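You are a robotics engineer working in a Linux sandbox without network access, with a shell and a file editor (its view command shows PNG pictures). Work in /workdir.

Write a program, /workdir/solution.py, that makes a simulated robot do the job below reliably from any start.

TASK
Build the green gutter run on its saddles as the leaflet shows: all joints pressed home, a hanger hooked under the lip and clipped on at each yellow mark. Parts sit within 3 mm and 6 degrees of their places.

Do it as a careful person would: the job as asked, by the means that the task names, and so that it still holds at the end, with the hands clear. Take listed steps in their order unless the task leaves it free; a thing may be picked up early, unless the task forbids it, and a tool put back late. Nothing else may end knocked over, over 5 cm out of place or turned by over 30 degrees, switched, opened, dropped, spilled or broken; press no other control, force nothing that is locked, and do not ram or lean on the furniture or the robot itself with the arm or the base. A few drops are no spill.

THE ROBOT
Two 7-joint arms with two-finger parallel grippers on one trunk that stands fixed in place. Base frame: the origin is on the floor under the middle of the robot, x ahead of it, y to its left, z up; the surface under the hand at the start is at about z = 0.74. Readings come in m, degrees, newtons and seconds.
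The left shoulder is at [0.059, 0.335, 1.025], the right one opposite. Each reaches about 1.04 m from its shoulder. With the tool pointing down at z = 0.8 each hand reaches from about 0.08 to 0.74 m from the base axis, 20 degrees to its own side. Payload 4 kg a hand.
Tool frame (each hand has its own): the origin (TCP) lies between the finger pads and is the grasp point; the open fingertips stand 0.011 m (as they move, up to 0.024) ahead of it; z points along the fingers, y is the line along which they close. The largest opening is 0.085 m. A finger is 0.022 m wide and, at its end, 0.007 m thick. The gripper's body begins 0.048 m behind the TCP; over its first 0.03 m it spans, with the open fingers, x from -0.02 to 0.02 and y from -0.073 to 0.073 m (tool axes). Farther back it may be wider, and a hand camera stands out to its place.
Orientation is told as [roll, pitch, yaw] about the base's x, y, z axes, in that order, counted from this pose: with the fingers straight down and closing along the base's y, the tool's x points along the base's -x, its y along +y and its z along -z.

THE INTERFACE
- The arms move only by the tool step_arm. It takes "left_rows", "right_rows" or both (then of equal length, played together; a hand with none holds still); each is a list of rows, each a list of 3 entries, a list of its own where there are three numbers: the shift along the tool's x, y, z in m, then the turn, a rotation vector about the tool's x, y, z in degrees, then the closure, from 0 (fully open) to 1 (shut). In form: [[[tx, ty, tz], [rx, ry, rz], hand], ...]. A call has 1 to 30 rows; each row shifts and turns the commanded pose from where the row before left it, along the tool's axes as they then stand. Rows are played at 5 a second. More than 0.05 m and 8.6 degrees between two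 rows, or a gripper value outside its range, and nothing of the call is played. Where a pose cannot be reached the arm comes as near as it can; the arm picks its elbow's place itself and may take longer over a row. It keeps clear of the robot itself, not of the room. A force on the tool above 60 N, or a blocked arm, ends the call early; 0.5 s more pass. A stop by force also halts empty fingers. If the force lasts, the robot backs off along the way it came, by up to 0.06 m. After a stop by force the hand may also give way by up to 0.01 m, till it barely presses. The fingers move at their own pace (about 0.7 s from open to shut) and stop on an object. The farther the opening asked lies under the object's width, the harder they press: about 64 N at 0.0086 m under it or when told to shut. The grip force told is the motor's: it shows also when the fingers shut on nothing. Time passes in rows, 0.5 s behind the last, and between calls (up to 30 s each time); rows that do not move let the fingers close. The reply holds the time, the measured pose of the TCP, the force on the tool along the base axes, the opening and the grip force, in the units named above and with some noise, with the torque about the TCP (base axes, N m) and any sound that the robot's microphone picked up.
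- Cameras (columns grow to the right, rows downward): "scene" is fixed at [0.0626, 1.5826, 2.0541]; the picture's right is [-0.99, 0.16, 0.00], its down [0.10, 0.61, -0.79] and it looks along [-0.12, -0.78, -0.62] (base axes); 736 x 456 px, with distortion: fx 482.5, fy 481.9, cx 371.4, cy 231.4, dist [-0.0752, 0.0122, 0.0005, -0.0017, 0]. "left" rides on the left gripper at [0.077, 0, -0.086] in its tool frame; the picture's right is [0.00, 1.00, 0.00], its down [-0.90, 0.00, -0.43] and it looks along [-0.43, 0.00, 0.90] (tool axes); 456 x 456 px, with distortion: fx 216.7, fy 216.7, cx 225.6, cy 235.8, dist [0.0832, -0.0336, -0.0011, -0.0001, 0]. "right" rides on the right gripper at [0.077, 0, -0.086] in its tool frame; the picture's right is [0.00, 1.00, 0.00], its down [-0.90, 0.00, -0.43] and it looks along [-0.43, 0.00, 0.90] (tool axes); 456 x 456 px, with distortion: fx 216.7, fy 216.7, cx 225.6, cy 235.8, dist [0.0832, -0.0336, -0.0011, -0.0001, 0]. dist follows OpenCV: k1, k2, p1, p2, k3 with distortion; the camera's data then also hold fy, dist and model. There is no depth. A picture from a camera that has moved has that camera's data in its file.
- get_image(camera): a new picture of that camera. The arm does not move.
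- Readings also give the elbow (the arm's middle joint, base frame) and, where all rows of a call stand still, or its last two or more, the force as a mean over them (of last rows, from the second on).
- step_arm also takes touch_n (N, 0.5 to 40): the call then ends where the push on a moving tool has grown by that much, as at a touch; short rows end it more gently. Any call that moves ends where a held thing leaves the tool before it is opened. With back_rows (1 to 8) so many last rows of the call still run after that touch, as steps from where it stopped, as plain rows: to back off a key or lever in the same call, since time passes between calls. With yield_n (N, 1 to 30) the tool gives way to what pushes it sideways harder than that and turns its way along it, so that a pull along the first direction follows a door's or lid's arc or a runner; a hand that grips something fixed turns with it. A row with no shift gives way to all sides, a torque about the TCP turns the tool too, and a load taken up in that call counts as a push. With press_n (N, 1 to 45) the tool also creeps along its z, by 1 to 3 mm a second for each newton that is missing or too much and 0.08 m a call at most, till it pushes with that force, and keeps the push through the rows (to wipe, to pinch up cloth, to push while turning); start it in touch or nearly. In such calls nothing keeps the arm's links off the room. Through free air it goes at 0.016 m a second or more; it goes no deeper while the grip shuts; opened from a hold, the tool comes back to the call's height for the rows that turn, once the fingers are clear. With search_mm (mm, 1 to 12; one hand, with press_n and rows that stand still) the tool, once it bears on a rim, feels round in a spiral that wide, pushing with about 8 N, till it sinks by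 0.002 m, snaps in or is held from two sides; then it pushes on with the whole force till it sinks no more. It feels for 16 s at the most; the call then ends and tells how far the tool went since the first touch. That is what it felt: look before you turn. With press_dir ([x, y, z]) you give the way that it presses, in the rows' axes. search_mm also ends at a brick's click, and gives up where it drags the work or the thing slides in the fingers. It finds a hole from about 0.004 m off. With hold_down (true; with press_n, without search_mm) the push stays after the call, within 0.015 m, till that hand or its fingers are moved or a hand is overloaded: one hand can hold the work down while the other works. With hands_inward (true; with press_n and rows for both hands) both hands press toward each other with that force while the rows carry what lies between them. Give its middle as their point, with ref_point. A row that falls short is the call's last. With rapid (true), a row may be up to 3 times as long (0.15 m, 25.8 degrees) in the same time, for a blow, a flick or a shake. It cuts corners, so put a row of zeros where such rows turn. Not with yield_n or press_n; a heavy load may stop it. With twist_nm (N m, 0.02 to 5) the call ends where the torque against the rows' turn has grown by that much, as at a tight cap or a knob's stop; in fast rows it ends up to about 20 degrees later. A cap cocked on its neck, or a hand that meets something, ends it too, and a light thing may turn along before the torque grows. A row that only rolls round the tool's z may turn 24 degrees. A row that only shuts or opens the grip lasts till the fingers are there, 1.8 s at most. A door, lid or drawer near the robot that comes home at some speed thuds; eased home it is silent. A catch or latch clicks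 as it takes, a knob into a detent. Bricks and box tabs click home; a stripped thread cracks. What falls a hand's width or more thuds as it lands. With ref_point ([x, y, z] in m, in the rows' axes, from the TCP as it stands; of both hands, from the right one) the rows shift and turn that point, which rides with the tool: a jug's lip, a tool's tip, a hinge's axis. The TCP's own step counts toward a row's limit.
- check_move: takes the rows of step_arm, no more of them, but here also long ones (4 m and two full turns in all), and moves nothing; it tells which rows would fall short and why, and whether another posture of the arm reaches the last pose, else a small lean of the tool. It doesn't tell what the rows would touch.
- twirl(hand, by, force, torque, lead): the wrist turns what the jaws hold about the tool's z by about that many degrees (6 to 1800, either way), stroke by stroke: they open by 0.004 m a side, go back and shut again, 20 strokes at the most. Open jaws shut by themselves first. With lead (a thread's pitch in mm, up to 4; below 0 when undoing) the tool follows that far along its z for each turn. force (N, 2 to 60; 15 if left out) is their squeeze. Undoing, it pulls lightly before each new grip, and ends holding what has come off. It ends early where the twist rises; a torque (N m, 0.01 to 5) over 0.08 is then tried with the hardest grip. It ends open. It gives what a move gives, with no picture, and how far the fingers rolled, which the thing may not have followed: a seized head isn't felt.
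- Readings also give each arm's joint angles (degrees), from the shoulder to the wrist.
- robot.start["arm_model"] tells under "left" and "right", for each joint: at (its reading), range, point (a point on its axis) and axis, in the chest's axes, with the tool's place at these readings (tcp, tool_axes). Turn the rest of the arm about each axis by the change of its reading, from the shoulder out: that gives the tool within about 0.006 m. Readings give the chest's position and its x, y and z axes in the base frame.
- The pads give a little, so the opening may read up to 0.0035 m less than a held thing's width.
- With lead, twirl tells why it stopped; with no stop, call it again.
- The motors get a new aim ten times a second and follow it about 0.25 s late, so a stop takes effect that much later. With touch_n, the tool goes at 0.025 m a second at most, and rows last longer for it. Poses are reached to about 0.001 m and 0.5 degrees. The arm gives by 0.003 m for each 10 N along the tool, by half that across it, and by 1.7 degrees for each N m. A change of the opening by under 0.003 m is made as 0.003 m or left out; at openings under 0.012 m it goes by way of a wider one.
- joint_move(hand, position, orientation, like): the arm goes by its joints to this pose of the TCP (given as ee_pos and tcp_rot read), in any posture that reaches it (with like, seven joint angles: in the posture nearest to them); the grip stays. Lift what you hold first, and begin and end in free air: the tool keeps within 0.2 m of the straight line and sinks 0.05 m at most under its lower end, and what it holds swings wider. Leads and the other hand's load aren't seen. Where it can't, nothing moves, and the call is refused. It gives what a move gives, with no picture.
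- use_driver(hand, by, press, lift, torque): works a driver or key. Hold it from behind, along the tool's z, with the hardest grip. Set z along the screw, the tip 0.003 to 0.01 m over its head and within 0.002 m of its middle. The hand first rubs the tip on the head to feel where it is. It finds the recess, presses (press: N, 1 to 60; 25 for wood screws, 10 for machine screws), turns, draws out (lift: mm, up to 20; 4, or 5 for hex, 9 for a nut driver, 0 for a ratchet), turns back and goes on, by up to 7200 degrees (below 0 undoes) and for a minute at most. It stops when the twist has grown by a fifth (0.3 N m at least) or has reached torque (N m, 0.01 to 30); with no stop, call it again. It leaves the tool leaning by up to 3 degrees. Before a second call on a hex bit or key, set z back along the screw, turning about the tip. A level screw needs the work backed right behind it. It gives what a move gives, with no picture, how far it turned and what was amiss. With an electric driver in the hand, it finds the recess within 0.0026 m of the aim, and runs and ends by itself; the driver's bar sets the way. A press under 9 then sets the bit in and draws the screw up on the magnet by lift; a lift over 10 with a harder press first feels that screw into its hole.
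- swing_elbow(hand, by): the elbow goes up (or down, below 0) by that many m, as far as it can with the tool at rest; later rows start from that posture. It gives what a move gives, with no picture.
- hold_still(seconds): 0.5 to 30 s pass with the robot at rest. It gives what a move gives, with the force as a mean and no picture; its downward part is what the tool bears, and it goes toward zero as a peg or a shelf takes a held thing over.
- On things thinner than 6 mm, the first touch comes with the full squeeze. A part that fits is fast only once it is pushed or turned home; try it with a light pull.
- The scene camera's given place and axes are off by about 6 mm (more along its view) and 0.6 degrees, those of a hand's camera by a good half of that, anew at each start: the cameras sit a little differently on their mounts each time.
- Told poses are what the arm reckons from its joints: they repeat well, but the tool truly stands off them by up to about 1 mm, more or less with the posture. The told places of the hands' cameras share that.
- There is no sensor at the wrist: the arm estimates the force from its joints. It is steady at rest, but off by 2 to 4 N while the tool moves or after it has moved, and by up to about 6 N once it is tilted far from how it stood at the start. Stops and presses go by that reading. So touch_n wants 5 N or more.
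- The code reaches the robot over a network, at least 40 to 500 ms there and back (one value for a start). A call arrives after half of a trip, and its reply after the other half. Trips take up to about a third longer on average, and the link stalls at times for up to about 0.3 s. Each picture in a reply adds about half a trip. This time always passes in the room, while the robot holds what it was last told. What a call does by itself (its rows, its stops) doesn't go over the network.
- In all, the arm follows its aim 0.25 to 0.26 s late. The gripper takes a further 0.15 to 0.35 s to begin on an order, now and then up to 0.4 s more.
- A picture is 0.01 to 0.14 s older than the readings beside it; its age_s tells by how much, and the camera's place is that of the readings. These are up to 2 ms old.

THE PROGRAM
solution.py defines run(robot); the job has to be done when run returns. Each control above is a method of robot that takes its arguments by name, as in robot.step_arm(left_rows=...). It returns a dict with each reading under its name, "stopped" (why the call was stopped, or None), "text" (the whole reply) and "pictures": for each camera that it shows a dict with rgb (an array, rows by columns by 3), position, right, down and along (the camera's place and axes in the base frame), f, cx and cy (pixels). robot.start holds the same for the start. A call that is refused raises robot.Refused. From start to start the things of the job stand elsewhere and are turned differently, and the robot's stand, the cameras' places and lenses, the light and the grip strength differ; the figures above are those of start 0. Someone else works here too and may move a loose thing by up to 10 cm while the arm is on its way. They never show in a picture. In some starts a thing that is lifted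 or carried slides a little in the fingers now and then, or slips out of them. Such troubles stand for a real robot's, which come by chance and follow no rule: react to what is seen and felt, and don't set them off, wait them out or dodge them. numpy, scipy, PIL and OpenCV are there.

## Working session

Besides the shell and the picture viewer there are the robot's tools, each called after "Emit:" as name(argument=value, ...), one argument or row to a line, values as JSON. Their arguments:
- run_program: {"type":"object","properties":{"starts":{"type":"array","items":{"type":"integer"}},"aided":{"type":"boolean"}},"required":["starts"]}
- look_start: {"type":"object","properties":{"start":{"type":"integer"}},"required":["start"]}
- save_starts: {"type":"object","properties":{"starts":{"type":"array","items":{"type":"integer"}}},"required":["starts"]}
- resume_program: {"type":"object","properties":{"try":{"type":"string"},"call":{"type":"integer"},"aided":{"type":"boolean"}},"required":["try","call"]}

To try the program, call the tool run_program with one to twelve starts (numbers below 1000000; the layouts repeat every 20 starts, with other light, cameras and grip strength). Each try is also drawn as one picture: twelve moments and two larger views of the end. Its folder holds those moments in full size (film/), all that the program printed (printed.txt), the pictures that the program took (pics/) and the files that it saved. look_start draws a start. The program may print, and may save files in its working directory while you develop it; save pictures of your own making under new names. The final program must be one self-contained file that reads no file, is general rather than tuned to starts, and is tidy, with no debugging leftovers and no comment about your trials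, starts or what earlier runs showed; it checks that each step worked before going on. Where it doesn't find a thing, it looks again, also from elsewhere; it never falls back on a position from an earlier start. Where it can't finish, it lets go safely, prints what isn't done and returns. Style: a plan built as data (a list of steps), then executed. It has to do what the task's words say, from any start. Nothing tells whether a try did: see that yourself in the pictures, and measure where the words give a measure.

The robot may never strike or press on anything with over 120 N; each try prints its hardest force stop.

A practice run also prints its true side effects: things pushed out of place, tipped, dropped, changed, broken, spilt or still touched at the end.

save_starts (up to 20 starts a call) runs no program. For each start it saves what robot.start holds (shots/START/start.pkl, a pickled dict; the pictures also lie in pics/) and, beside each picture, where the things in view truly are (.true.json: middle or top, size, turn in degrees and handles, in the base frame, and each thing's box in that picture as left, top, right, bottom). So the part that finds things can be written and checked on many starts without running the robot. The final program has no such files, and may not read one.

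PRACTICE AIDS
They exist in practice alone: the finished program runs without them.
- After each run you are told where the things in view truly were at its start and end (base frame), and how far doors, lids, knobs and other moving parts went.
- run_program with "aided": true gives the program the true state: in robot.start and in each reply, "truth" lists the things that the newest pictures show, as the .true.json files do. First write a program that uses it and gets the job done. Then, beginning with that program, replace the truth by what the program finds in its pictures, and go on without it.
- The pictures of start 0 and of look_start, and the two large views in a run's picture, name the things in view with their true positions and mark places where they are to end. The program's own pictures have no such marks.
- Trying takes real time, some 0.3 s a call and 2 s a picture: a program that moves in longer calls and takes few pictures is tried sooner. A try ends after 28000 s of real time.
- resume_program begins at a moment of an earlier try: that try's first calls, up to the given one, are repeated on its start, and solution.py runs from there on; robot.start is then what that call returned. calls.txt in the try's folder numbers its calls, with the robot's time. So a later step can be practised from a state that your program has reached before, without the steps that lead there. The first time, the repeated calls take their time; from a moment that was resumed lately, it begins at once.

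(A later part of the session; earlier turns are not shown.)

Emit:
run_program(
  starts=[21,22,24,26],
  aided=true,
)

```text
start 21: the program ran to its end; ended at 1414 s after 626 calls; force stops 0; side effects: run right is still touched; picture: runs/049_start21/film.png
truly, at the start (base frame, m): long green gutter middle [0.571, 0.2, 0.833], turned -90.0 degrees; hidden hanger middle [0.373, 0.203, 0.773], turned -107.0 degrees; hidden hanger middle [0.407, 0.115, 0.773], turned -90.0 degrees; hidden hanger middle [0.388, 0.031, 0.773], turned -112.0 degrees; wire leaf strainer middle [0.41, 0.39, 0.789], turned 90.0 degrees; green slip joiner middle [0.407, -0.056, 0.799], turned 0.0 degrees; short green gutter middle [0.407, -0.23, 0.797], turned 0.0 degrees; green left-hand end cap middle [0.572, 0.467, 0.8], turned -180.0 degrees; green right-hand end cap middle [0.572, -0.265, 0.8], turned 0.0 degrees; drop outlet middle [0.416, 0.312, 0.768], turned 71.0 degrees; clip middle [0.434, 0.185, 0.774], turned to -6.0 degrees (shut -6.0, open 25.0); gutter kit board middle [0.5, 0.1, 0.768], turned -90.0 degrees
truly, at the end (base frame, m): long green gutter middle [0.573, 0.197, 0.833], turned -90.0 degrees; hidden hanger middle [0.576, 0.121, 0.871], turned -90.0 degrees; hidden hanger middle [0.576, 0.311, 0.871], turned -90.0 degrees; hidden hanger middle [0.576, -0.068, 0.87], turned -90.0 degrees; wire leaf strainer middle [0.595, 0.218, 0.81], turned 85.0 degrees; green slip joiner middle [0.573, 0.036, 0.831], turned 0.0 degrees; short green gutter middle [0.573, -0.06, 0.833], turned 0.0 degrees; green left-hand end cap middle [0.573, 0.352, 0.831], turned -180.0 degrees; green right-hand end cap middle [0.572, -0.265, 0.8],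 turned 0.0 degrees; drop outlet middle [0.595, 0.217, 0.777], turned 52.0 degrees; clip middle [0.639, 0.121, 0.872], turned to -3.9 degrees (shut -6.0, open 25.0); orange crew t-shirt middle [0.833, -0.203, 0.784], its own corners (two of the hem, then the upper outer ends) [[0.927, -0.195, 0.743], [0.823, -0.222, 0.742], [0.914, -0.074, 0.752], [0.902, -0.262, 0.741]], the middle of its top edge [0.723, -0.171, 0.744], 12% lying open; folded crew t-shirt middle [0.699, -0.514, 0.769], turned -89.0 degrees; folded crew t-shirt middle [0.716, -0.509, 0.749], turned -91.0 degrees; gutter kit board middle [0.5, 0.1, 0.768], turned -90.0 degrees; gutter leaflet middle [0.848, 0.221, 0.873], turned -78.0 degrees
truly, parts that move: clip turns from -6 (shut) to 25 (open) degrees: -6 at the start, -6 to -2.1 on the way, -3.9 at the end; clip turns from -6 (shut) to 25 (open) degrees: -6 at the start, -6 to -6 on the way, -6 at the end; clip turns from -6 (shut) to 25 (open) degrees: -6 at the start, -6 to -6 on the way, -6 at the end; clip turns from -6 (shut) to 25 (open) degrees: -6 at the start, -6 to -6 on the way, -6 at the end; clip turns from -6 (shut) to 25 (open) degrees: -6 at the start, -6 to -6 on the way, -6 at the end; clip turns from -6 (shut) to 25 (open) degrees: -6 at the start, -6 to -6 on the way, -6 at the end; clip turns from -6 (shut) to 25 (open) degrees: 0.9 at the start, 0.9 to 0.9 on the way, 0.9 at the end; clip turns from -6 (shut) to 25 (open) degrees: 2.2 at the start, 2.2 to 2.2 on the way, 2.2 at the end
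press on the right cap: the right cap cannot be taken
press on the right cap: the right cap cannot be taken
press on the right cap: the left hand finds no hold on the run
not done: press on the right cap; set the run in its place on the saddles

start 22: the program ran to its end; ended at 338 s after 203 calls; force stops 0; side effects: run outlet is still touched; picture: runs/049_start22/film.png
truly, at the start (base frame, m): long green gutter middle [0.67, 0.05, 0.833], turned -90.0 degrees; hidden hanger middle [0.507, 0.04, 0.773], turned -90.0 degrees; hidden hanger middle [0.507, -0.035, 0.773], turned -90.0 degrees; hidden hanger middle [0.507, -0.11, 0.773], turned -90.0 degrees; wire leaf strainer middle [0.482, 0.338, 0.789], turned -93.0 degrees; green slip joiner middle [0.507, -0.206, 0.799], turned 0.0 degrees; short green gutter middle [0.507, -0.38, 0.797], turned 0.0 degrees; green left-hand end cap middle [0.672, 0.318, 0.8], turned -180.0 degrees; green right-hand end cap middle [0.672, -0.415, 0.8], turned 0.0 degrees; drop outlet middle [0.58, 0.152, 0.768], turned 6.0 degrees; gutter kit board middle [0.6, -0.05, 0.768], turned -90.0 degrees
truly, at the end (base frame, m): long green gutter middle [0.673, 0.053, 0.833], turned -90.0 degrees; hidden hanger middle [0.674, -0.211, 0.87], turned -90.0 degrees; hidden hanger middle [0.675, -0.02, 0.87], turned -90.0 degrees; hidden hanger middle [0.676, 0.166, 0.87], turned -90.0 degrees; wire leaf strainer middle [0.482, 0.338, 0.789], turned -93.0 degrees; green slip joiner middle [0.672, -0.108, 0.831], turned 0.0 degrees; short green gutter middle [0.672, -0.204, 0.833], turned 0.0 degrees; green left-hand end cap middle [0.672, 0.318, 0.8], turned -180.0 degrees; green right-hand end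 cap middle [0.672, -0.415, 0.8], turned 0.0 degrees; drop outlet middle [0.695, 0.073, 0.902], turned 10.0 degrees; clip middle [0.739, -0.02, 0.871], turned to -3.6 degrees (shut -6.0, open 25.0); clip middle [0.739, 0.166, 0.87], turned to -3.2 degrees (shut -6.0, open 25.0); gutter kit board middle [0.6, -0.05, 0.768], turned -90.0 degrees; gutter leaflet middle [1.001, 0.057, 0.873], turned -111.0 degrees
truly, parts that move: clip turns from -6 (shut) to 25 (open) degrees: -6 at the start, -6 to -6 on the way, -6 at the end; clip turns from -6 (shut) to 25 (open) degrees: -6 at the start, -6 to -6 on the way, -6 at the end; clip turns from -6 (shut) to 25 (open) degrees: -6 at the start, -6 to -6 on the way, -6 at the end; clip turns from -6 (shut) to 25 (open) degrees: -6 at the start, -6 to 0.7 on the way, -3.6 at the end; clip turns from -6 (shut) to 25 (open) degrees: -6 at the start, -6 to -6 on the way, -6 at the end; clip turns from -6 (shut) to 25 (open) degrees: -6 at the start, -6 to -6 on the way, -6 at the end; clip turns from -6 (shut) to 25 (open) degrees: -6 at the start, -6 to -6 on the way, -6 at the end; clip turns from -6 (shut) to 25 (open) degrees: -6 at the start, -6 to -6 on the way, -6 at the end
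press the outlet into its hole: the outlet is not seen in the hand
press the outlet into its hole: cannot put down
press the outlet into its hole: cannot put down
not done: press the outlet into its hole; set the strainer into the outlet; press on the left cap; press on the right cap; set the run in its place on the saddles

start 24: the program ran to its end; ended at 677 s after 309 calls; force stops 0; side effects: none; picture: runs/049_start24/film.png
truly, at the start (base frame, m): long green gutter middle [0.62, 0.1, 0.833], turned -90.0 degrees; hidden hanger middle [0.457, 0.09, 0.773], turned -90.0 degrees; hidden hanger middle [0.457, 0.015, 0.773], turned -90.0 degrees; hidden hanger middle [0.457, -0.06, 0.773], turned -90.0 degrees; wire leaf strainer middle [0.628, 0.438, 0.789], turned 115.0 degrees; green slip joiner middle [0.457, -0.156, 0.799], turned 0.0 degrees; short green gutter middle [0.457, -0.33, 0.797], turned 0.0 degrees; green left-hand end cap middle [0.622, 0.368, 0.8], turned -180.0 degrees; green right-hand end cap middle [0.622, -0.365, 0.8], turned 0.0 degrees; drop outlet middle [0.481, 0.173, 0.768], turned 11.0 degrees; gutter kit board middle [0.55, 0.0, 0.768], turned -90.0 degrees
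truly, at the end (base frame, m): long green gutter middle [0.622, 0.099, 0.833], turned -90.0 degrees; hidden hanger middle [0.625, -0.165, 0.87], turned -90.0 degrees; hidden hanger middle [0.625, 0.024, 0.87], turned -90.0 degrees; hidden hanger middle [0.624, 0.213, 0.87], turned -90.0 degrees; wire leaf strainer middle [0.628, 0.438, 0.789], turned 115.0 degrees; green slip joiner middle [0.622, -0.062, 0.831], turned 0.0 degrees; short green gutter middle [0.623, -0.158, 0.833], turned 0.0 degrees; green left-hand end cap middle [0.622, 0.367, 0.8], turned -180.0 degrees; green right-hand end cap middle [0.622, -0.365, 0.8], turned 0.0 degrees; drop outlet middle [0.643, 0.119, 0.777], turned 12.0 degrees; gutter kit board middle [0.55, 0.0, 0.768], turned -90.0 degrees; orange crew t-shirt middle [0.883, -0.302, 0.784], its own corners (two of the hem, then the upper outer ends) [[0.977, -0.294, 0.743], [0.873, -0.321, 0.742], [0.964, -0.173, 0.752], [0.952, -0.362, 0.741]], the middle of its top edge [0.773, -0.27, 0.744], 12% lying open
truly, parts that move: clip turns from -6 (shut) to 25 (open) degrees: -6 at the start, -6 to -6 on the way, -6 at the end; clip turns from -6 (shut) to 25 (open) degrees: -6 at the start, -6 to -6 on the way, -6 at the end; clip turns from -6 (shut) to 25 (open) degrees: -6 at the start, -6 to -6 on the way, -6 at the end; clip turns from -6 (shut) to 25 (open) degrees: -6 at the start, -6 to 2.3 on the way, -1.4 at the end; clip turns from -6 (shut) to 25 (open) degrees: -6 at the start, -6 to -6 on the way, -6 at the end; clip turns from -6 (shut) to 25 (open) degrees: -6 at the start, -6 to -6 on the way, -6 at the end; clip turns from -6 (shut) to 25 (open) degrees: -6 at the start, -6 to -6 on the way, -6 at the end; clip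 turns from -6 (shut) to 25 (open) degrees: -6 at the start, -6 to -6 on the way, -6 at the end
set the strainer into the outlet: the strainer is not in sight
set the strainer into the outlet: the strainer is not in sight
set the strainer into the outlet: the strainer is not in sight
not done: set the strainer into the outlet; press on the left cap; press on the right cap; set the run in its place on the saddles

start 26: the program ran to its end; ended at 423 s after 211 calls; force stops 0; side effects: run outlet is still touched; picture: runs/049_start26/film.png
truly, at the start (base frame, m): long green gutter middle [0.57, 0.1, 0.833], turned -90.0 degrees; hidden hanger middle [0.423, 0.09, 0.773], turned -131.0 degrees; hidden hanger middle [0.407, 0.015, 0.773], turned -90.0 degrees; hidden hanger middle [0.407, -0.06, 0.773], turned -90.0 degrees; wire leaf strainer middle [0.334, 0.194, 0.789], turned 83.0 degrees; green slip joiner middle [0.407, -0.156, 0.799], turned 0.0 degrees; short green gutter middle [0.407, -0.33, 0.797], turned 0.0 degrees; green left-hand end cap middle [0.572, 0.368, 0.8], turned -180.0 degrees; green right-hand end cap middle [0.572, -0.365, 0.8], turned 0.0 degrees; drop outlet middle [0.466, 0.181, 0.768], turned 90.0 degrees; clip middle [0.471, 0.048, 0.774], turned to -6.0 degrees (shut -6.0, open 25.0); gutter kit board middle [0.5, 0.0, 0.768], turned -90.0 degrees
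truly, at the end (base frame, m): long green gutter middle [0.573, 0.099, 0.833], turned -90.0 degrees; hidden hanger middle [0.575, 0.022, 0.87], turned -90.0 degrees; hidden hanger middle [0.575, -0.165, 0.87], turned -90.0 degrees; hidden hanger middle [0.576, 0.212, 0.87], turned -90.0 degrees; wire leaf strainer middle [0.334, 0.194, 0.789], turned 83.0 degrees; green slip joiner middle [0.573, -0.062, 0.831], turned 0.0 degrees; short green gutter middle [0.572, -0.159, 0.833], turned 0.0 degrees; green left-hand end cap middle [0.572, 0.367, 0.8], turned -180.0 degrees; green right-hand end cap middle [0.572, -0.365, 0.8], turned 0.0 degrees; drop outlet middle [0.595, 0.119, 0.903], turned 94.0 degrees; clip middle [0.639, 0.212, 0.87], turned to -3.3 degrees (shut -6.0, open 25.0); clip middle [0.639, 0.022, 0.871], turned to -3.8 degrees (shut -6.0, open 25.0); gutter kit board middle [0.5, 0.0, 0.768], turned -90.0 degrees; gutter leaflet middle [0.834, 0.169, 0.873], turned -80.0 degrees; folded crew t-shirt middle [0.699, -0.614, 0.769], turned -89.0 degrees; folded crew t-shirt middle [0.716, -0.609, 0.749], turned -91.0 degrees
truly, parts that move: clip turns from -6 (shut) to 25 (open) degrees: -6 at the start, -6 to 2.1 on the way, -3.8 at the end; clip turns from -6 (shut) to 25 (open) degrees: -6 at the start, -6 to -6 on the way, -6 at the end; clip turns from -6 (shut) to 25 (open) degrees: -6 at the start, -6 to -6 on the way, -6 at the end; clip turns from -6 (shut) to 25 (open) degrees: -6 at the start, -6 to -6 on the way, -6 at the end; clip turns from -6 (shut) to 25 (open) degrees: -6 at the start, -6 to -6 on the way, -6 at the end; clip turns from -6 (shut) to 25 (open) degrees: -6 at the start, -6 to -6 on the way, -6 at the end; clip turns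 from -6 (shut) to 25 (open) degrees: -6 at the start, -6 to -6 on the way, -6 at the end; clip turns from -6 (shut) to 25 (open) degrees: -6 at the start, -6 to -6 on the way, -6 at the end
press the outlet into its hole: the outlet is not seen in the hand
press the outlet into its hole: cannot put down
press the outlet into its hole: cannot put down
not done: press the outlet into its hole; set the strainer into the outlet; press on the left cap; press on the right cap; set the run in its place on the saddles
```

```bash
cd /workdir; grep -hE "follow" runs/049_*/log.txt | awk '{print $2,$6,$7}' | head -0; for s in 21 22 24 26; do echo == $s; grep -E "follow" runs/049_start$s/log.txt | sed -E 's/\[ +/[/g; s/ +/ /g; s/ \]/]/g' | awk '{printf "%s %s %s|", $2,$3,substr($6,1,4)}'; echo; done; grep -n "put_strainer\|put_cap\|!!! take\|recover" runs/049_start21/log.txt | head -12
```

```text
== 21
0.96 [0.4 join|0.97 [0.2 shor|0.78 [0.4 hang|0.77 [0.2 hang|0.76 [-0.3 hang|0.83 [-0.2 hang|0.82 [-0.8 hang|0.79 [0.3 hang|0.80 [-0.6 hang|0.80 [-0.4 hang|0.83 [0.3 hang|0.84 [-0.9 hang|0.81 [-0.1 hang|0.84 [0.1 hang|0.83 [-0.5 hang|0.82 [0.3 hang|0.84 [-0. hang|0.86 [-0.8 hang|0.82 [0.8 outl|0.87 [-0.9 outl|0.88 [0.5 outl|0.87 [0.2 outl|0.52 [-0.5 outl|0.70 [-0.3 stra|0.67 [0.1 stra|0.71 [1.1 stra|0.75 [-0.5 stra|0.69 [0. stra|
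== 22
0.97 [0.2 join|0.97 [-0.1 shor|0.87 [0.3 hang|0.87 [-0.7 hang|0.84 [-0.5 hang|0.89 [0.7 hang|0.89 [-0.7 hang|0.82 [0.2 hang|0.82 [-0.1 hang|0.84 [-0.1 hang|0.90 [0.1 hang|0.90 [-0.6 hang|0.81 [0.5 hang|0.76 [-0.3 hang|0.82 [-0.2 hang|0.86 [-0.2 hang|0.86 [-0.2 hang|0.12 [-6.1 outl|
== 24
0.97 [0.1 join|0.94 [5.6 shor|0.83 [0.4 hang|0.84 [0.3 hang|0.84 [-0.5 hang|0.86 [-0.7 hang|0.88 [-2. hang|0.81 [0.4 hang|0.84 [-0.4 hang|0.85 [-0.4 hang|0.89 [0.2 hang|0.91 [-0.8 hang|0.83 [0.3 hang|0.83 [-0.3 hang|0.79 [0. hang|0.87 [-0.2 hang|0.87 [-1.2 hang|0.83 [0. outl|0.90 [-1. outl|0.90 [0.5 outl|0.89 [0.5 outl|0.59 [-0.3 outl|
== 26
0.97 [-0.2 join|0.97 [0.4 shor|0.84 [0.5 hang|0.82 [-0.3 hang|0.81 [-0.1 hang|0.90 [0.2 hang|0.88 [-0.4 hang|0.74 [0.7 hang|0.70 [-0.7 hang|0.68 [0.6 hang|0.65 [0.5 hang|0.67 [0.7 hang|0.74 [5.6 hang|0.72 [-0.1 hang|0.74 [-0.1 hang|0.73 [1. hang|0.81 [-0.3 hang|0.80 [-1. hang|0.36 [9.1 outl|
316:--- put_strainer ['strainer'] real 464
368:--- put_cap ['left cap'] real 523
404:--- put_cap ['right cap'] real 586
560:!!! take Trouble the right cap cannot be taken
561:!!! put_cap Trouble the right cap cannot be taken
562:--- recover [] real 852
576:--- put_cap ['right cap'] real 862
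885:!!! take Trouble the right cap cannot be taken
886:!!! put_cap Trouble the right cap cannot be taken
887:--- recover [] real 1427
901:--- put_cap ['right cap'] real 1437
926:!!! put_cap Trouble the left hand finds no hold on the run
```

```bash
cd /workdir && ls && wc -l src/*.py
```

```text
__pycache__
build.sh
dev
pics
runs
shots
solution.py
src
start0
tab.py
tab.txt
tab2.py
   88 src/a_base.py
  165 src/b_shapes.py
  140 src/c_camera.py
  208 src/d_fit.py
   87 src/e_search.py
  169 src/f_robot.py
   89 src/g_parts.py
  221 src/h_bench.py
  127 src/i_hands.py
  333 src/j_steps.py
 1627 total
```

```bash
cd /workdir && cat src/a_base.py src/b_shapes.py src/c_camera.py
```

```text
"""Builds the green gutter run on its saddles.

Lengths are in mm, angles in degrees and forces in N. A pose is a 4 x 4 matrix. The gutter's
parts share one frame: x across the run toward the back wall, y along it, z up from its floor.
"""
from dataclasses import dataclass
from functools import cache
from typing import Callable

import cv2
import numpy as np
from scipy.linalg import eigh
from scipy.ndimage import label
from scipy.optimize import least_squares, minimize
from scipy.spatial import cKDTree
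from scipy.spatial.transform import Rotation as Rot


class Trouble(Exception):
    """Something did not go as planned."""


# ---------------------------------------------------------------- geometry

def vec(*values):
    return np.array(values, float)


def unit(v):
    return v / np.maximum(np.linalg.norm(v, axis=-1, keepdims=True), 1e-9)


def pose(place=(0, 0, 0), rotation=np.eye(3)):
    T = np.eye(4)
    T[:3, :3], T[:3, 3] = rotation, place
    return T


def at(x=0.0, y=0.0, z=0.0):
    return pose((x, y, z))


def turn(axis, degrees):
    return pose(rotation=Rot.from_euler(axis, degrees, degrees=True).as_matrix())


def screw(six):
    """The pose of a shift and a rotation vector (radians)."""
    return pose(six[:3], Rot.from_rotvec(six[3:]).as_matrix())


def unscrew(T):
    return np.r_[T[:3, 3], Rot.from_matrix(T[:3, :3]).as_rotvec()]


def inv(T):
    return np.linalg.inv(T)


def apply(T, points):
    return np.asarray(points, float) @ T[:3, :3].T + T[:3, 3]


def apart(A, B):
    """Distance and angle between two poses."""
    six = unscrew(inv(A) @ B)
    return np.linalg.norm(six[:3]), np.degrees(np.linalg.norm(six[3:]))


def down(yaw):
    """The tool with its fingers down. Its camera is on the +x side at 180, on the +y side at 270."""
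    return turn("z", yaw) @ turn("y", 180)


def stance(T):
    """A tool pose as place, lean and yaw: straight lines in these keep the wrist away from its stop."""
    lean = unit(np.cross((0, 0, -1), T[:3, 2])) * np.arccos(np.clip(-T[2, 2], -1, 1))
    side = Rot.from_rotvec(-lean).apply(T[:3, 1])
    return np.r_[T[:3, 3], np.degrees(lean[:2]), np.degrees(np.arctan2(-side[0], side[1])) % 360]


def lean_of(T):
    return np.linalg.norm(stance(T)[3:5])


def from_stance(s):
    return screw(np.r_[s[:3], np.radians(s[3:5]), 0]) @ down(s[5])


# ---------------------------------------------------------------- shapes

WOOD, GREEN, GREY, METAL, WIRE, WHITE, BLACK, YELLOW, HAND, ELSE = range(10)


def skin(rows, front, back=None):
    """The flat four-sided faces between rows of points, with the stuff seen from either side."""
    r = np.asarray(rows, float)
    faces = np.stack([r[:-1, :-1], r[:-1, 1:], r[1:, 1:], r[1:, :-1]], axis=2).reshape(-1, 4, 3)
    return faces, np.tile([front, front if back is None else back], (len(faces), 1))


def section(outline, y):
    return [(x, y, z) for x, z in outline]


def sheet(outline, y0, y1, front, back=None):
    return skin([section(outline, y0), section(outline, y1)], front, back)


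def block(outline, y0, y1, stuff):
    """A solid with this outline in x and z."""
    ring = [*outline, outline[0]]
    hub = [np.mean(outline, axis=0)] * len(ring)
    return skin([section(hub, y0), section(ring, y0), section(ring, y1), section(hub, y1)], stuff)


def box(x0, x1, y0, y1, z0, z1, stuff):
    return block([(x0, z0), (x1, z0), (x1, z1), (x0, z1)], y0, y1, stuff)


def lathe(outline, stuff, sides=24):
    """A round thing with this outline in radius and z."""
    a = np.linspace(0, 2 * np.pi, sides + 1)
    return skin([np.c_[r * np.cos(a), r * np.sin(a), np.full(sides + 1, z)] for r, z in outline], stuff)


def moved(T, piece):
    return apply(T, piece[0]), piece[1]


class Shape:
    """Faces, with points along their edges (for pictures) and all over them (for clearances)."""

    def __init__(self, *pieces, spacing=4.0, round=False):
        self.round = round
        self.faces, self.stuff = (np.concatenate(column) for column in zip(*pieces))
        self.normals = unit(np.cross(self.faces[:, 2] - self.faces[:, 0], self.faces[:, 3] - self.faces[:, 1]))
        edges, cloud, owner = {}, [], []
        for k, face in enumerate(self.faces):
            for side in range(4):
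                ends = np.round(face[[side, (side + 1) % 4]], 2) + 0.0
                edges.setdefault(frozenset(map(tuple, ends)), []).append((k, side))
            sides = np.linalg.norm(face - np.roll(face, -1, axis=0), axis=1)
            u, v = (g.reshape(-1, 1) for g in np.meshgrid(
                *(np.linspace(0, 1, int(max(sides[i], sides[i + 2]) / spacing) + 2) for i in (0, 1))))
            cloud.append((face[0] * (1 - u) + face[1] * u) * (1 - v) + (face[3] * (1 - u) + face[2] * u) * v)
            owner += [k] * len(u)
        cloud = np.concatenate(cloud)
        _, kept = np.unique(np.round(cloud / (0.6 * spacing)), axis=0, return_index=True)
        self.cloud, self.cloud_face = cloud[kept], np.array(owner)[kept]
        marks = []
        for ends, users in edges.items():
            (k, side), (other, _) = users[0], users[-1]
            flush = len(users) > 1 and abs(self.normals[k] @ self.normals[other]) > 0.9999
            if len(ends) == 2 and not (flush and set(self.stuff[k]) == set(self.stuff[other])):
                n = int(np.ceil(np.linalg.norm(np.subtract(*ends)) / spacing))
                marks += [(k, side, (i + 0.5) / n) for i in range(n)]
        self.marks=marks
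        k, side, share = np.array(marks).T
        a, b = (self.faces[k.astype(int), (side.astype(int) + i) % 4] for i in (0, 1))
        self.edge, self.tangent = a + share[:, None] * (b - a), unit(b - a)
        self.middle = (self.cloud.min(axis=0) + self.cloud.max(axis=0)) / 2

    def gap(self, A, B):
        """How far the shape's farthest point moves from one pose to the other. A round shape's spin doesn't count."""
        points = self.cloud[::7] * (0, 0, 1) if self.round else self.cloud[::7]
        return np.linalg.norm(apply(A, points) - apply(B, points), axis=1).max()


GUTTER = [(64.5, 89.5), (62.5, 83), (62.5, 0.5), (-19, 0), (-20, 12), (-30.5, 16.5), (-35.5, 23.5), (-40.5, 35),
          (-45.5, 51), (-49.5, 60), (-55, 65.5), (-61.5, 68.5), (-63, 80.5), (-54, 87), (-53, 80.5)]
SLEEVE = [(66, 89.5), (66, -3.5), (-23, -3.5), (-23, 10), (-35, 15), (-52, 60), (-65.5, 65.5), (-65, 87.5)]
FLARE = [(67.2, 90), (67.2, -4.2), (-24.3, -4.2), (-24.3, 9), (-36, 14.7), (-54, 59), (-67, 65), (-67, 89.8)]
STRAP = [(-57.2, 22.1), (-62.3, 15.4), (-58.3, 5.4), (0.9, -0.6), (13.4, 27.9), (24.8, 26.3), (39, 21.7), (45.7, 1.9),
         (52.9, 1.3), (58.1, 4.3), (58.9, 29.6), (62.7, 29.9), (61.7, 19), (63.7, 15.2)]
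HOLE = [21.7, 20.0, 24.5]
SCREW = [-28.7, 35.7, 52.5, 10.2, 1.9, 3.4, 5.5, 11.2]
TUBE = [(21, 0), (22.8, 0), (23.9, 31), (29.3, 31), (29.3, 33), (22.5, 33), (21, 0)]
CAGE = [(0, 0), (18.1, 0.5), (20.1, 18), (26.5, 22.6), (27.3, 55.7), (7.3, 75.5)]
BOARD = [-249.5, 108.5, -549.7, 349.3]
DIMS = [160.2, 95.0, 30.1, 25.3, 14, 9.7]


def gutter_shape(half, hole=None):
    pieces = [sheet(GUTTER[:3], -half, half, GREEN, GREY), sheet(GUTTER[3:], -half, half, GREEN, GREY)]
    if hole is None:
        return Shape(*pieces, sheet(GUTTER[2:4], -half, half, GREEN, GREY))
    (back, _), (front, _) = GUTTER[2:4]
    a = np.linspace(0, np.pi, 17)
    xs, ys = hole[0] + hole[2] * np.cos(a), hole[2] * np.sin(a)
    line = [(x, 0) for x in (back, *xs, front)]
    rims = [[(x, hole[1] + sign * y, 0) for (x, _), y in zip(line, (0, *ys, 0))] for sign in (-1, 1)]
    return Shape(*pieces, skin([section(line, -half), rims[0]], GREEN, GREY),
                 skin([rims[1], section(line, half)], GREEN, GREY))


def joiner_shape():
    return Shape(skin([section(FLARE, -DIMS[2]), section(SLEEVE, -DIMS[3]), section(SLEEVE, DIMS[3]), section(FLARE, DIMS[2])], GREEN))


def cap_shape(inward):
    """Its plate lies at y = 0."""
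    ring = [*SLEEVE, SLEEVE[0]]
    return Shape(skin([section([(0, 70)] * len(ring), 0), section(ring, 0)], GREEN),
                 skin([section(SLEEVE, 0), section(SLEEVE, DIMS[5] * inward), section(FLARE, DIMS[4] * inward)], GREEN))


def hanger_shape():
    x0, z0, x1, z1, r, big, long, half = SCREW
    size = np.hypot(x1 - x0, z1 - z0)
    axis = at(x0, 0, z0) @ turn("y", np.degrees(np.arctan2(x1 - x0, z1 - z0)))
    return Shape(sheet(STRAP, -half, half, METAL),
                 moved(axis, lathe([(0, -long / 2), (big, -long / 2), (big, long / 2), (r, long / 2), (r, size), (0, size)], BLACK, 8)), spacing=3)


def outlet_shape():
    return Shape(lathe(TUBE, WHITE), round=True)


def strainer_shape():
    return Shape(lathe(CAGE, WIRE), lathe([CAGE[-1], (0, CAGE[-1][1])], METAL), round=True)


def board_shape():
    """The board with its saddles and the caps' slots, in the frame of a long gutter that lies in its place."""
    pieces = [box(*BOARD[:4], -48, -36, WOOD)]
    for y in (105, -105, -253, -317):
        pieces += [box(-33, 77, y - 15, y + 15, -36, 0, WOOD), box(-33, -23.5, y - 15, y + 15, 0, 9, WOOD),
                   box(67.5, 77, y - 15, y + 15, 0, 9, WOOD)]
    for y in (280.5, 255.5, -452.5, -477.5):
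        pieces.append(box(-27, 73, y - 4, y + 4, -36, -20, WOOD))
    return Shape(*pieces)


def fingertip(width):
    """How far the fingertips stand ahead of the TCP."""
    return np.sqrt(57 ** 2 - (width / 2 - 5.1) ** 2) - 32.3


@cache
def hand_shape(width):
    """The gripper at this opening, in its tool frame. Outlines are given in y and the distance behind the TCP."""
    y, h = width / 2, -fingertip(width)
    elbow = vec(56, 56) + vec(17, 19) * width / 85
    links = [([(y, h), (y + 7, h), (y + 12, h + 38), (y, h + 38)], 11),
             ([(y + 1, h + 38), (y + 13, h + 37), (y + 31, h + 48), elbow, elbow + (-4, 12), (30, 92), (y + 4, h + 50)], 14),
             ([(y + 2, h + 44), (y + 12, h + 42), (y + 15, h + 50), (19, 80), (7, 78)], 19.5)]
    pieces = [moved(turn("z", side) @ turn("x", 180), block(outline, -half, half, HAND))
              for outline, half in links for side in (90, -90)]
    return Shape(*pieces, box(-12, 12, -22, 22, -60, -48, HAND), box(-20, 20, -33, 33, -80, -56, HAND), box(-30, 30, -37, 37, -100, -78, HAND),
                 lathe([(0, -98), (39, -98), (45, -160), (48, -310)], HAND, 12), box(-55, -30, -16, 16, -120, -82, HAND),
                 box(35, 100, -22, 22, -120, -92, HAND), spacing=5)


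# ---------------------------------------------------------------- pictures

TONES = np.array([[1 / 3, 1, -0.5], [1 / 3, 0, 1], [1 / 3, -1, -0.5]], np.float32)  # light, warm, green
WOOD_TONE = vec(0, 0.5, 0.05)


def sample(image, uv):
    """The image's values at these pixel positions."""
    flat = uv.reshape(-1, 2).astype(np.float32)
    grid = np.resize(flat, (len(flat) // 1000 + 1, 1000, 2))
    values = cv2.remap(image, grid, None, cv2.INTER_LINEAR, borderMode=cv2.BORDER_REPLICATE)
    return values.reshape(-1, *image.shape[2:])[:len(flat)].reshape(uv.shape[:-1] + image.shape[2:])


class Camera:
    """What has been learnt of a hand's camera: its error on the mount, and how it shows the board's wood."""

    def __init__(self):
        self.error = np.zeros(6)
        self.wood = None


class View:
    """One picture, with the things that were close to the lens when it was taken."""

    def __init__(self, picture, camera, near=()):
        self.camera, self.near = camera, list(near)
        self.rgb = np.asarray(picture["rgb"], np.float32)
        axes = Rot.from_matrix(np.column_stack([picture[name] for name in ("right", "down", "along")]))
        self.told = pose(1000 * np.array(picture["position"]), axes.as_matrix())
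        self.lens = np.array([[picture["f"], 0, picture["cx"]],
                              [0, picture.get("fy", picture["f"]), picture["cy"]], [0, 0, 1]], float)
        self.dist = np.array(picture.get("dist", np.zeros(5)), float)
        self.raw_tones = np.log(cv2.GaussianBlur(self.rgb, (0, 0), 0.6) + 6) @ TONES
        if camera.wood is None:
            camera.wood = self.wood_tone()

    @property
    def T(self):
        return self.told @ screw(self.camera.error)

    @property
    def tones(self):
        return self.raw_tones - self.camera.wood.astype(np.float32)

    def wood_tone(self):
        tones, tone = self.raw_tones.reshape(-1, 3), WOOD_TONE
        tones = tones[tones[:, 0] > 4.2]
        for reach in (0.25, 0.15, 0.1, 0.1):
            like = tones[np.hypot(tones[:, 1] - tone[1], 2 * (tones[:, 2] - tone[2])) < reach]
            if len(like) < 500:
                return WOOD_TONE + (5, 0, 0)
            tone = np.median(like, axis=0)
        return tone

    def pixels(self, points):
        seen = apply(inv(self.T), points)
        x, y = np.moveaxis(seen[..., :2] / np.maximum(seen[..., 2:], 1e-3), -1, 0)
        k1, k2, p1, p2, k3 = self.dist
        r2 = np.minimum(x * x + y * y, 2.6)
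        gain = 1 + r2 * (k1 + r2 * (k2 + r2 * k3))
        u = x * gain + 2 * p1 * x * y + p2 * (r2 + 2 * x * x)
        v = y * gain + 2 * p2 * x * y + p1 * (r2 + 2 * y * y)
        return np.stack([u, v], -1) * self.lens.diagonal()[:2] + self.lens[:2, 2]

    def rays(self, uv):
        flat = cv2.undistortPointsIter(uv.reshape(-1, 1, 2).astype(float), self.lens, self.dist,
                                       None, None, (3, 20, 1e-6)).reshape(-1, 2)
        return np.c_[flat, np.ones(len(flat))] @ self.T[:3, :3].T

    def on_level(self, uv, z):
        eye, rays = self.T[:3, 3], self.rays(uv)
        return eye + rays * (z - eye[2]) / rays[:, 2:]

    def shows(self, uv, margin=0):
        return np.all((uv >= margin) & (uv <= vec(*self.rgb.shape[1::-1]) - 1 - margin), axis=-1)


def grain_map(view, grid):
    """The wood's grain as seen on a level grid of points, and where it is seen well."""
    uv = view.pixels(grid)
    tones = sample(view.tones, uv)
    smooth = cv2.GaussianBlur(tones, (0, 0), 1.2)
    steep = unit(view.T[:3, 3] - grid)[..., 2] > 0.6
    wood = view.shows(uv, 2) & steep & (np.hypot(smooth[..., 1], 2 * smooth[..., 2]) < 0.2) & (smooth[..., 0] > -0.7)
    return smooth[..., 0] - cv2.GaussianBlur(tones[..., 0], (0, 0), 3.5), wood.astype(np.uint8)


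def best_shift(patch, area):
    """Where the patch lies in the area, from its middle, and a weight that tells in which directions that is sure."""
    fit = cv2.matchTemplate(area, patch, cv2.TM_CCOEFF_NORMED).astype(float)
    i, j = np.unravel_index(fit.argmax(), fit.shape)
    if fit[i, j] < 0.7 or min(i, j) == 0 or max(i, j) == len(fit) - 1:
        return None
    q = fit[i - 1:i + 2, j - 1:j + 2]
    mixed = (q[2, 2] + q[0, 0] - q[2, 0] - q[0, 2]) / 4
    bend = -np.array([[q[2, 1] + q[0, 1] - 2 * q[1, 1], mixed], [mixed, q[1, 2] + q[1, 0] - 2 * q[1, 1]]])
    if np.linalg.eigvalsh(bend)[0] < 1e-3:
        return None
    slope = vec(q[2, 1] - q[0, 1], q[1, 2] - q[1, 0]) / 2
    return vec(i, j) - len(fit) // 2 + np.linalg.solve(bend, slope), np.linalg.cholesky(bend / np.trace(bend)).T


def calibrate(camera, views, grid, level, sure=0.0):
    """Finds the camera's error on its mount by making the board's grain agree between views.

    Returns the height of the board's top."""
    half = 12
    for reach in (9, 3, 2):
        grid[..., 2] = level
        maps, wide = [grain_map(view, grid) for view in views], half + reach
        clear = [cv2.erode(wood, np.ones((2 * half + 9,) * 2), borderValue=0) for _, wood in maps]
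        pairs = []
        for a in range(len(views)):
            for b in range(a):
                for i, j in 10 * np.argwhere((clear[a] & clear[b])[wide:-wide:10, wide:-wide:10]) + wide:
                    found = best_shift(maps[a][0][i - half:i + half + 1, j - half:j + half + 1],
                                       maps[b][0][i - wide:i + wide + 1, j - wide:j + wide + 1])
                    if found:
                        moved = grid[i, j] + found[0] @ (grid[[1, 0], [0, 1]] - grid[0, 0])
                        pairs.append(((a, b), (views[a].pixels(grid[i, j]), views[b].pixels(moved)), found[1]))
        if len(pairs) < 40:
            raise Trouble("the board's grain is not seen well enough to calibrate a camera")
        owner, uv, weight = (np.array(column) for column in zip(*pairs))
        axes = unit(grid[[1, 0], [0, 1]] - grid[0, 0])

        def misfit(x):
            camera.error, places = x[:6], np.zeros((len(pairs), 2, 3))
            for k in np.unique(owner):
                places[owner == k] = views[k].on_level(uv[owner == k], x[6])
            gaps = (places[:, 0] - places[:, 1]) @ axes.T
            return np.r_[np.einsum("nij,nj->ni", weight, gaps).ravel(), x[:3] * 0.03, x[3:6] * 15, sure*(x[6]-752)]

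        r = least_squares(misfit, np.r_[camera.error, level], loss="cauchy", f_scale=reach / 8, x_scale="jac")
        x = r.x
        camera.error, level = x[:6], x[6]
    calibrate.info=(len(pairs),np.median(np.abs(r.fun)).round(3))
    return level
```

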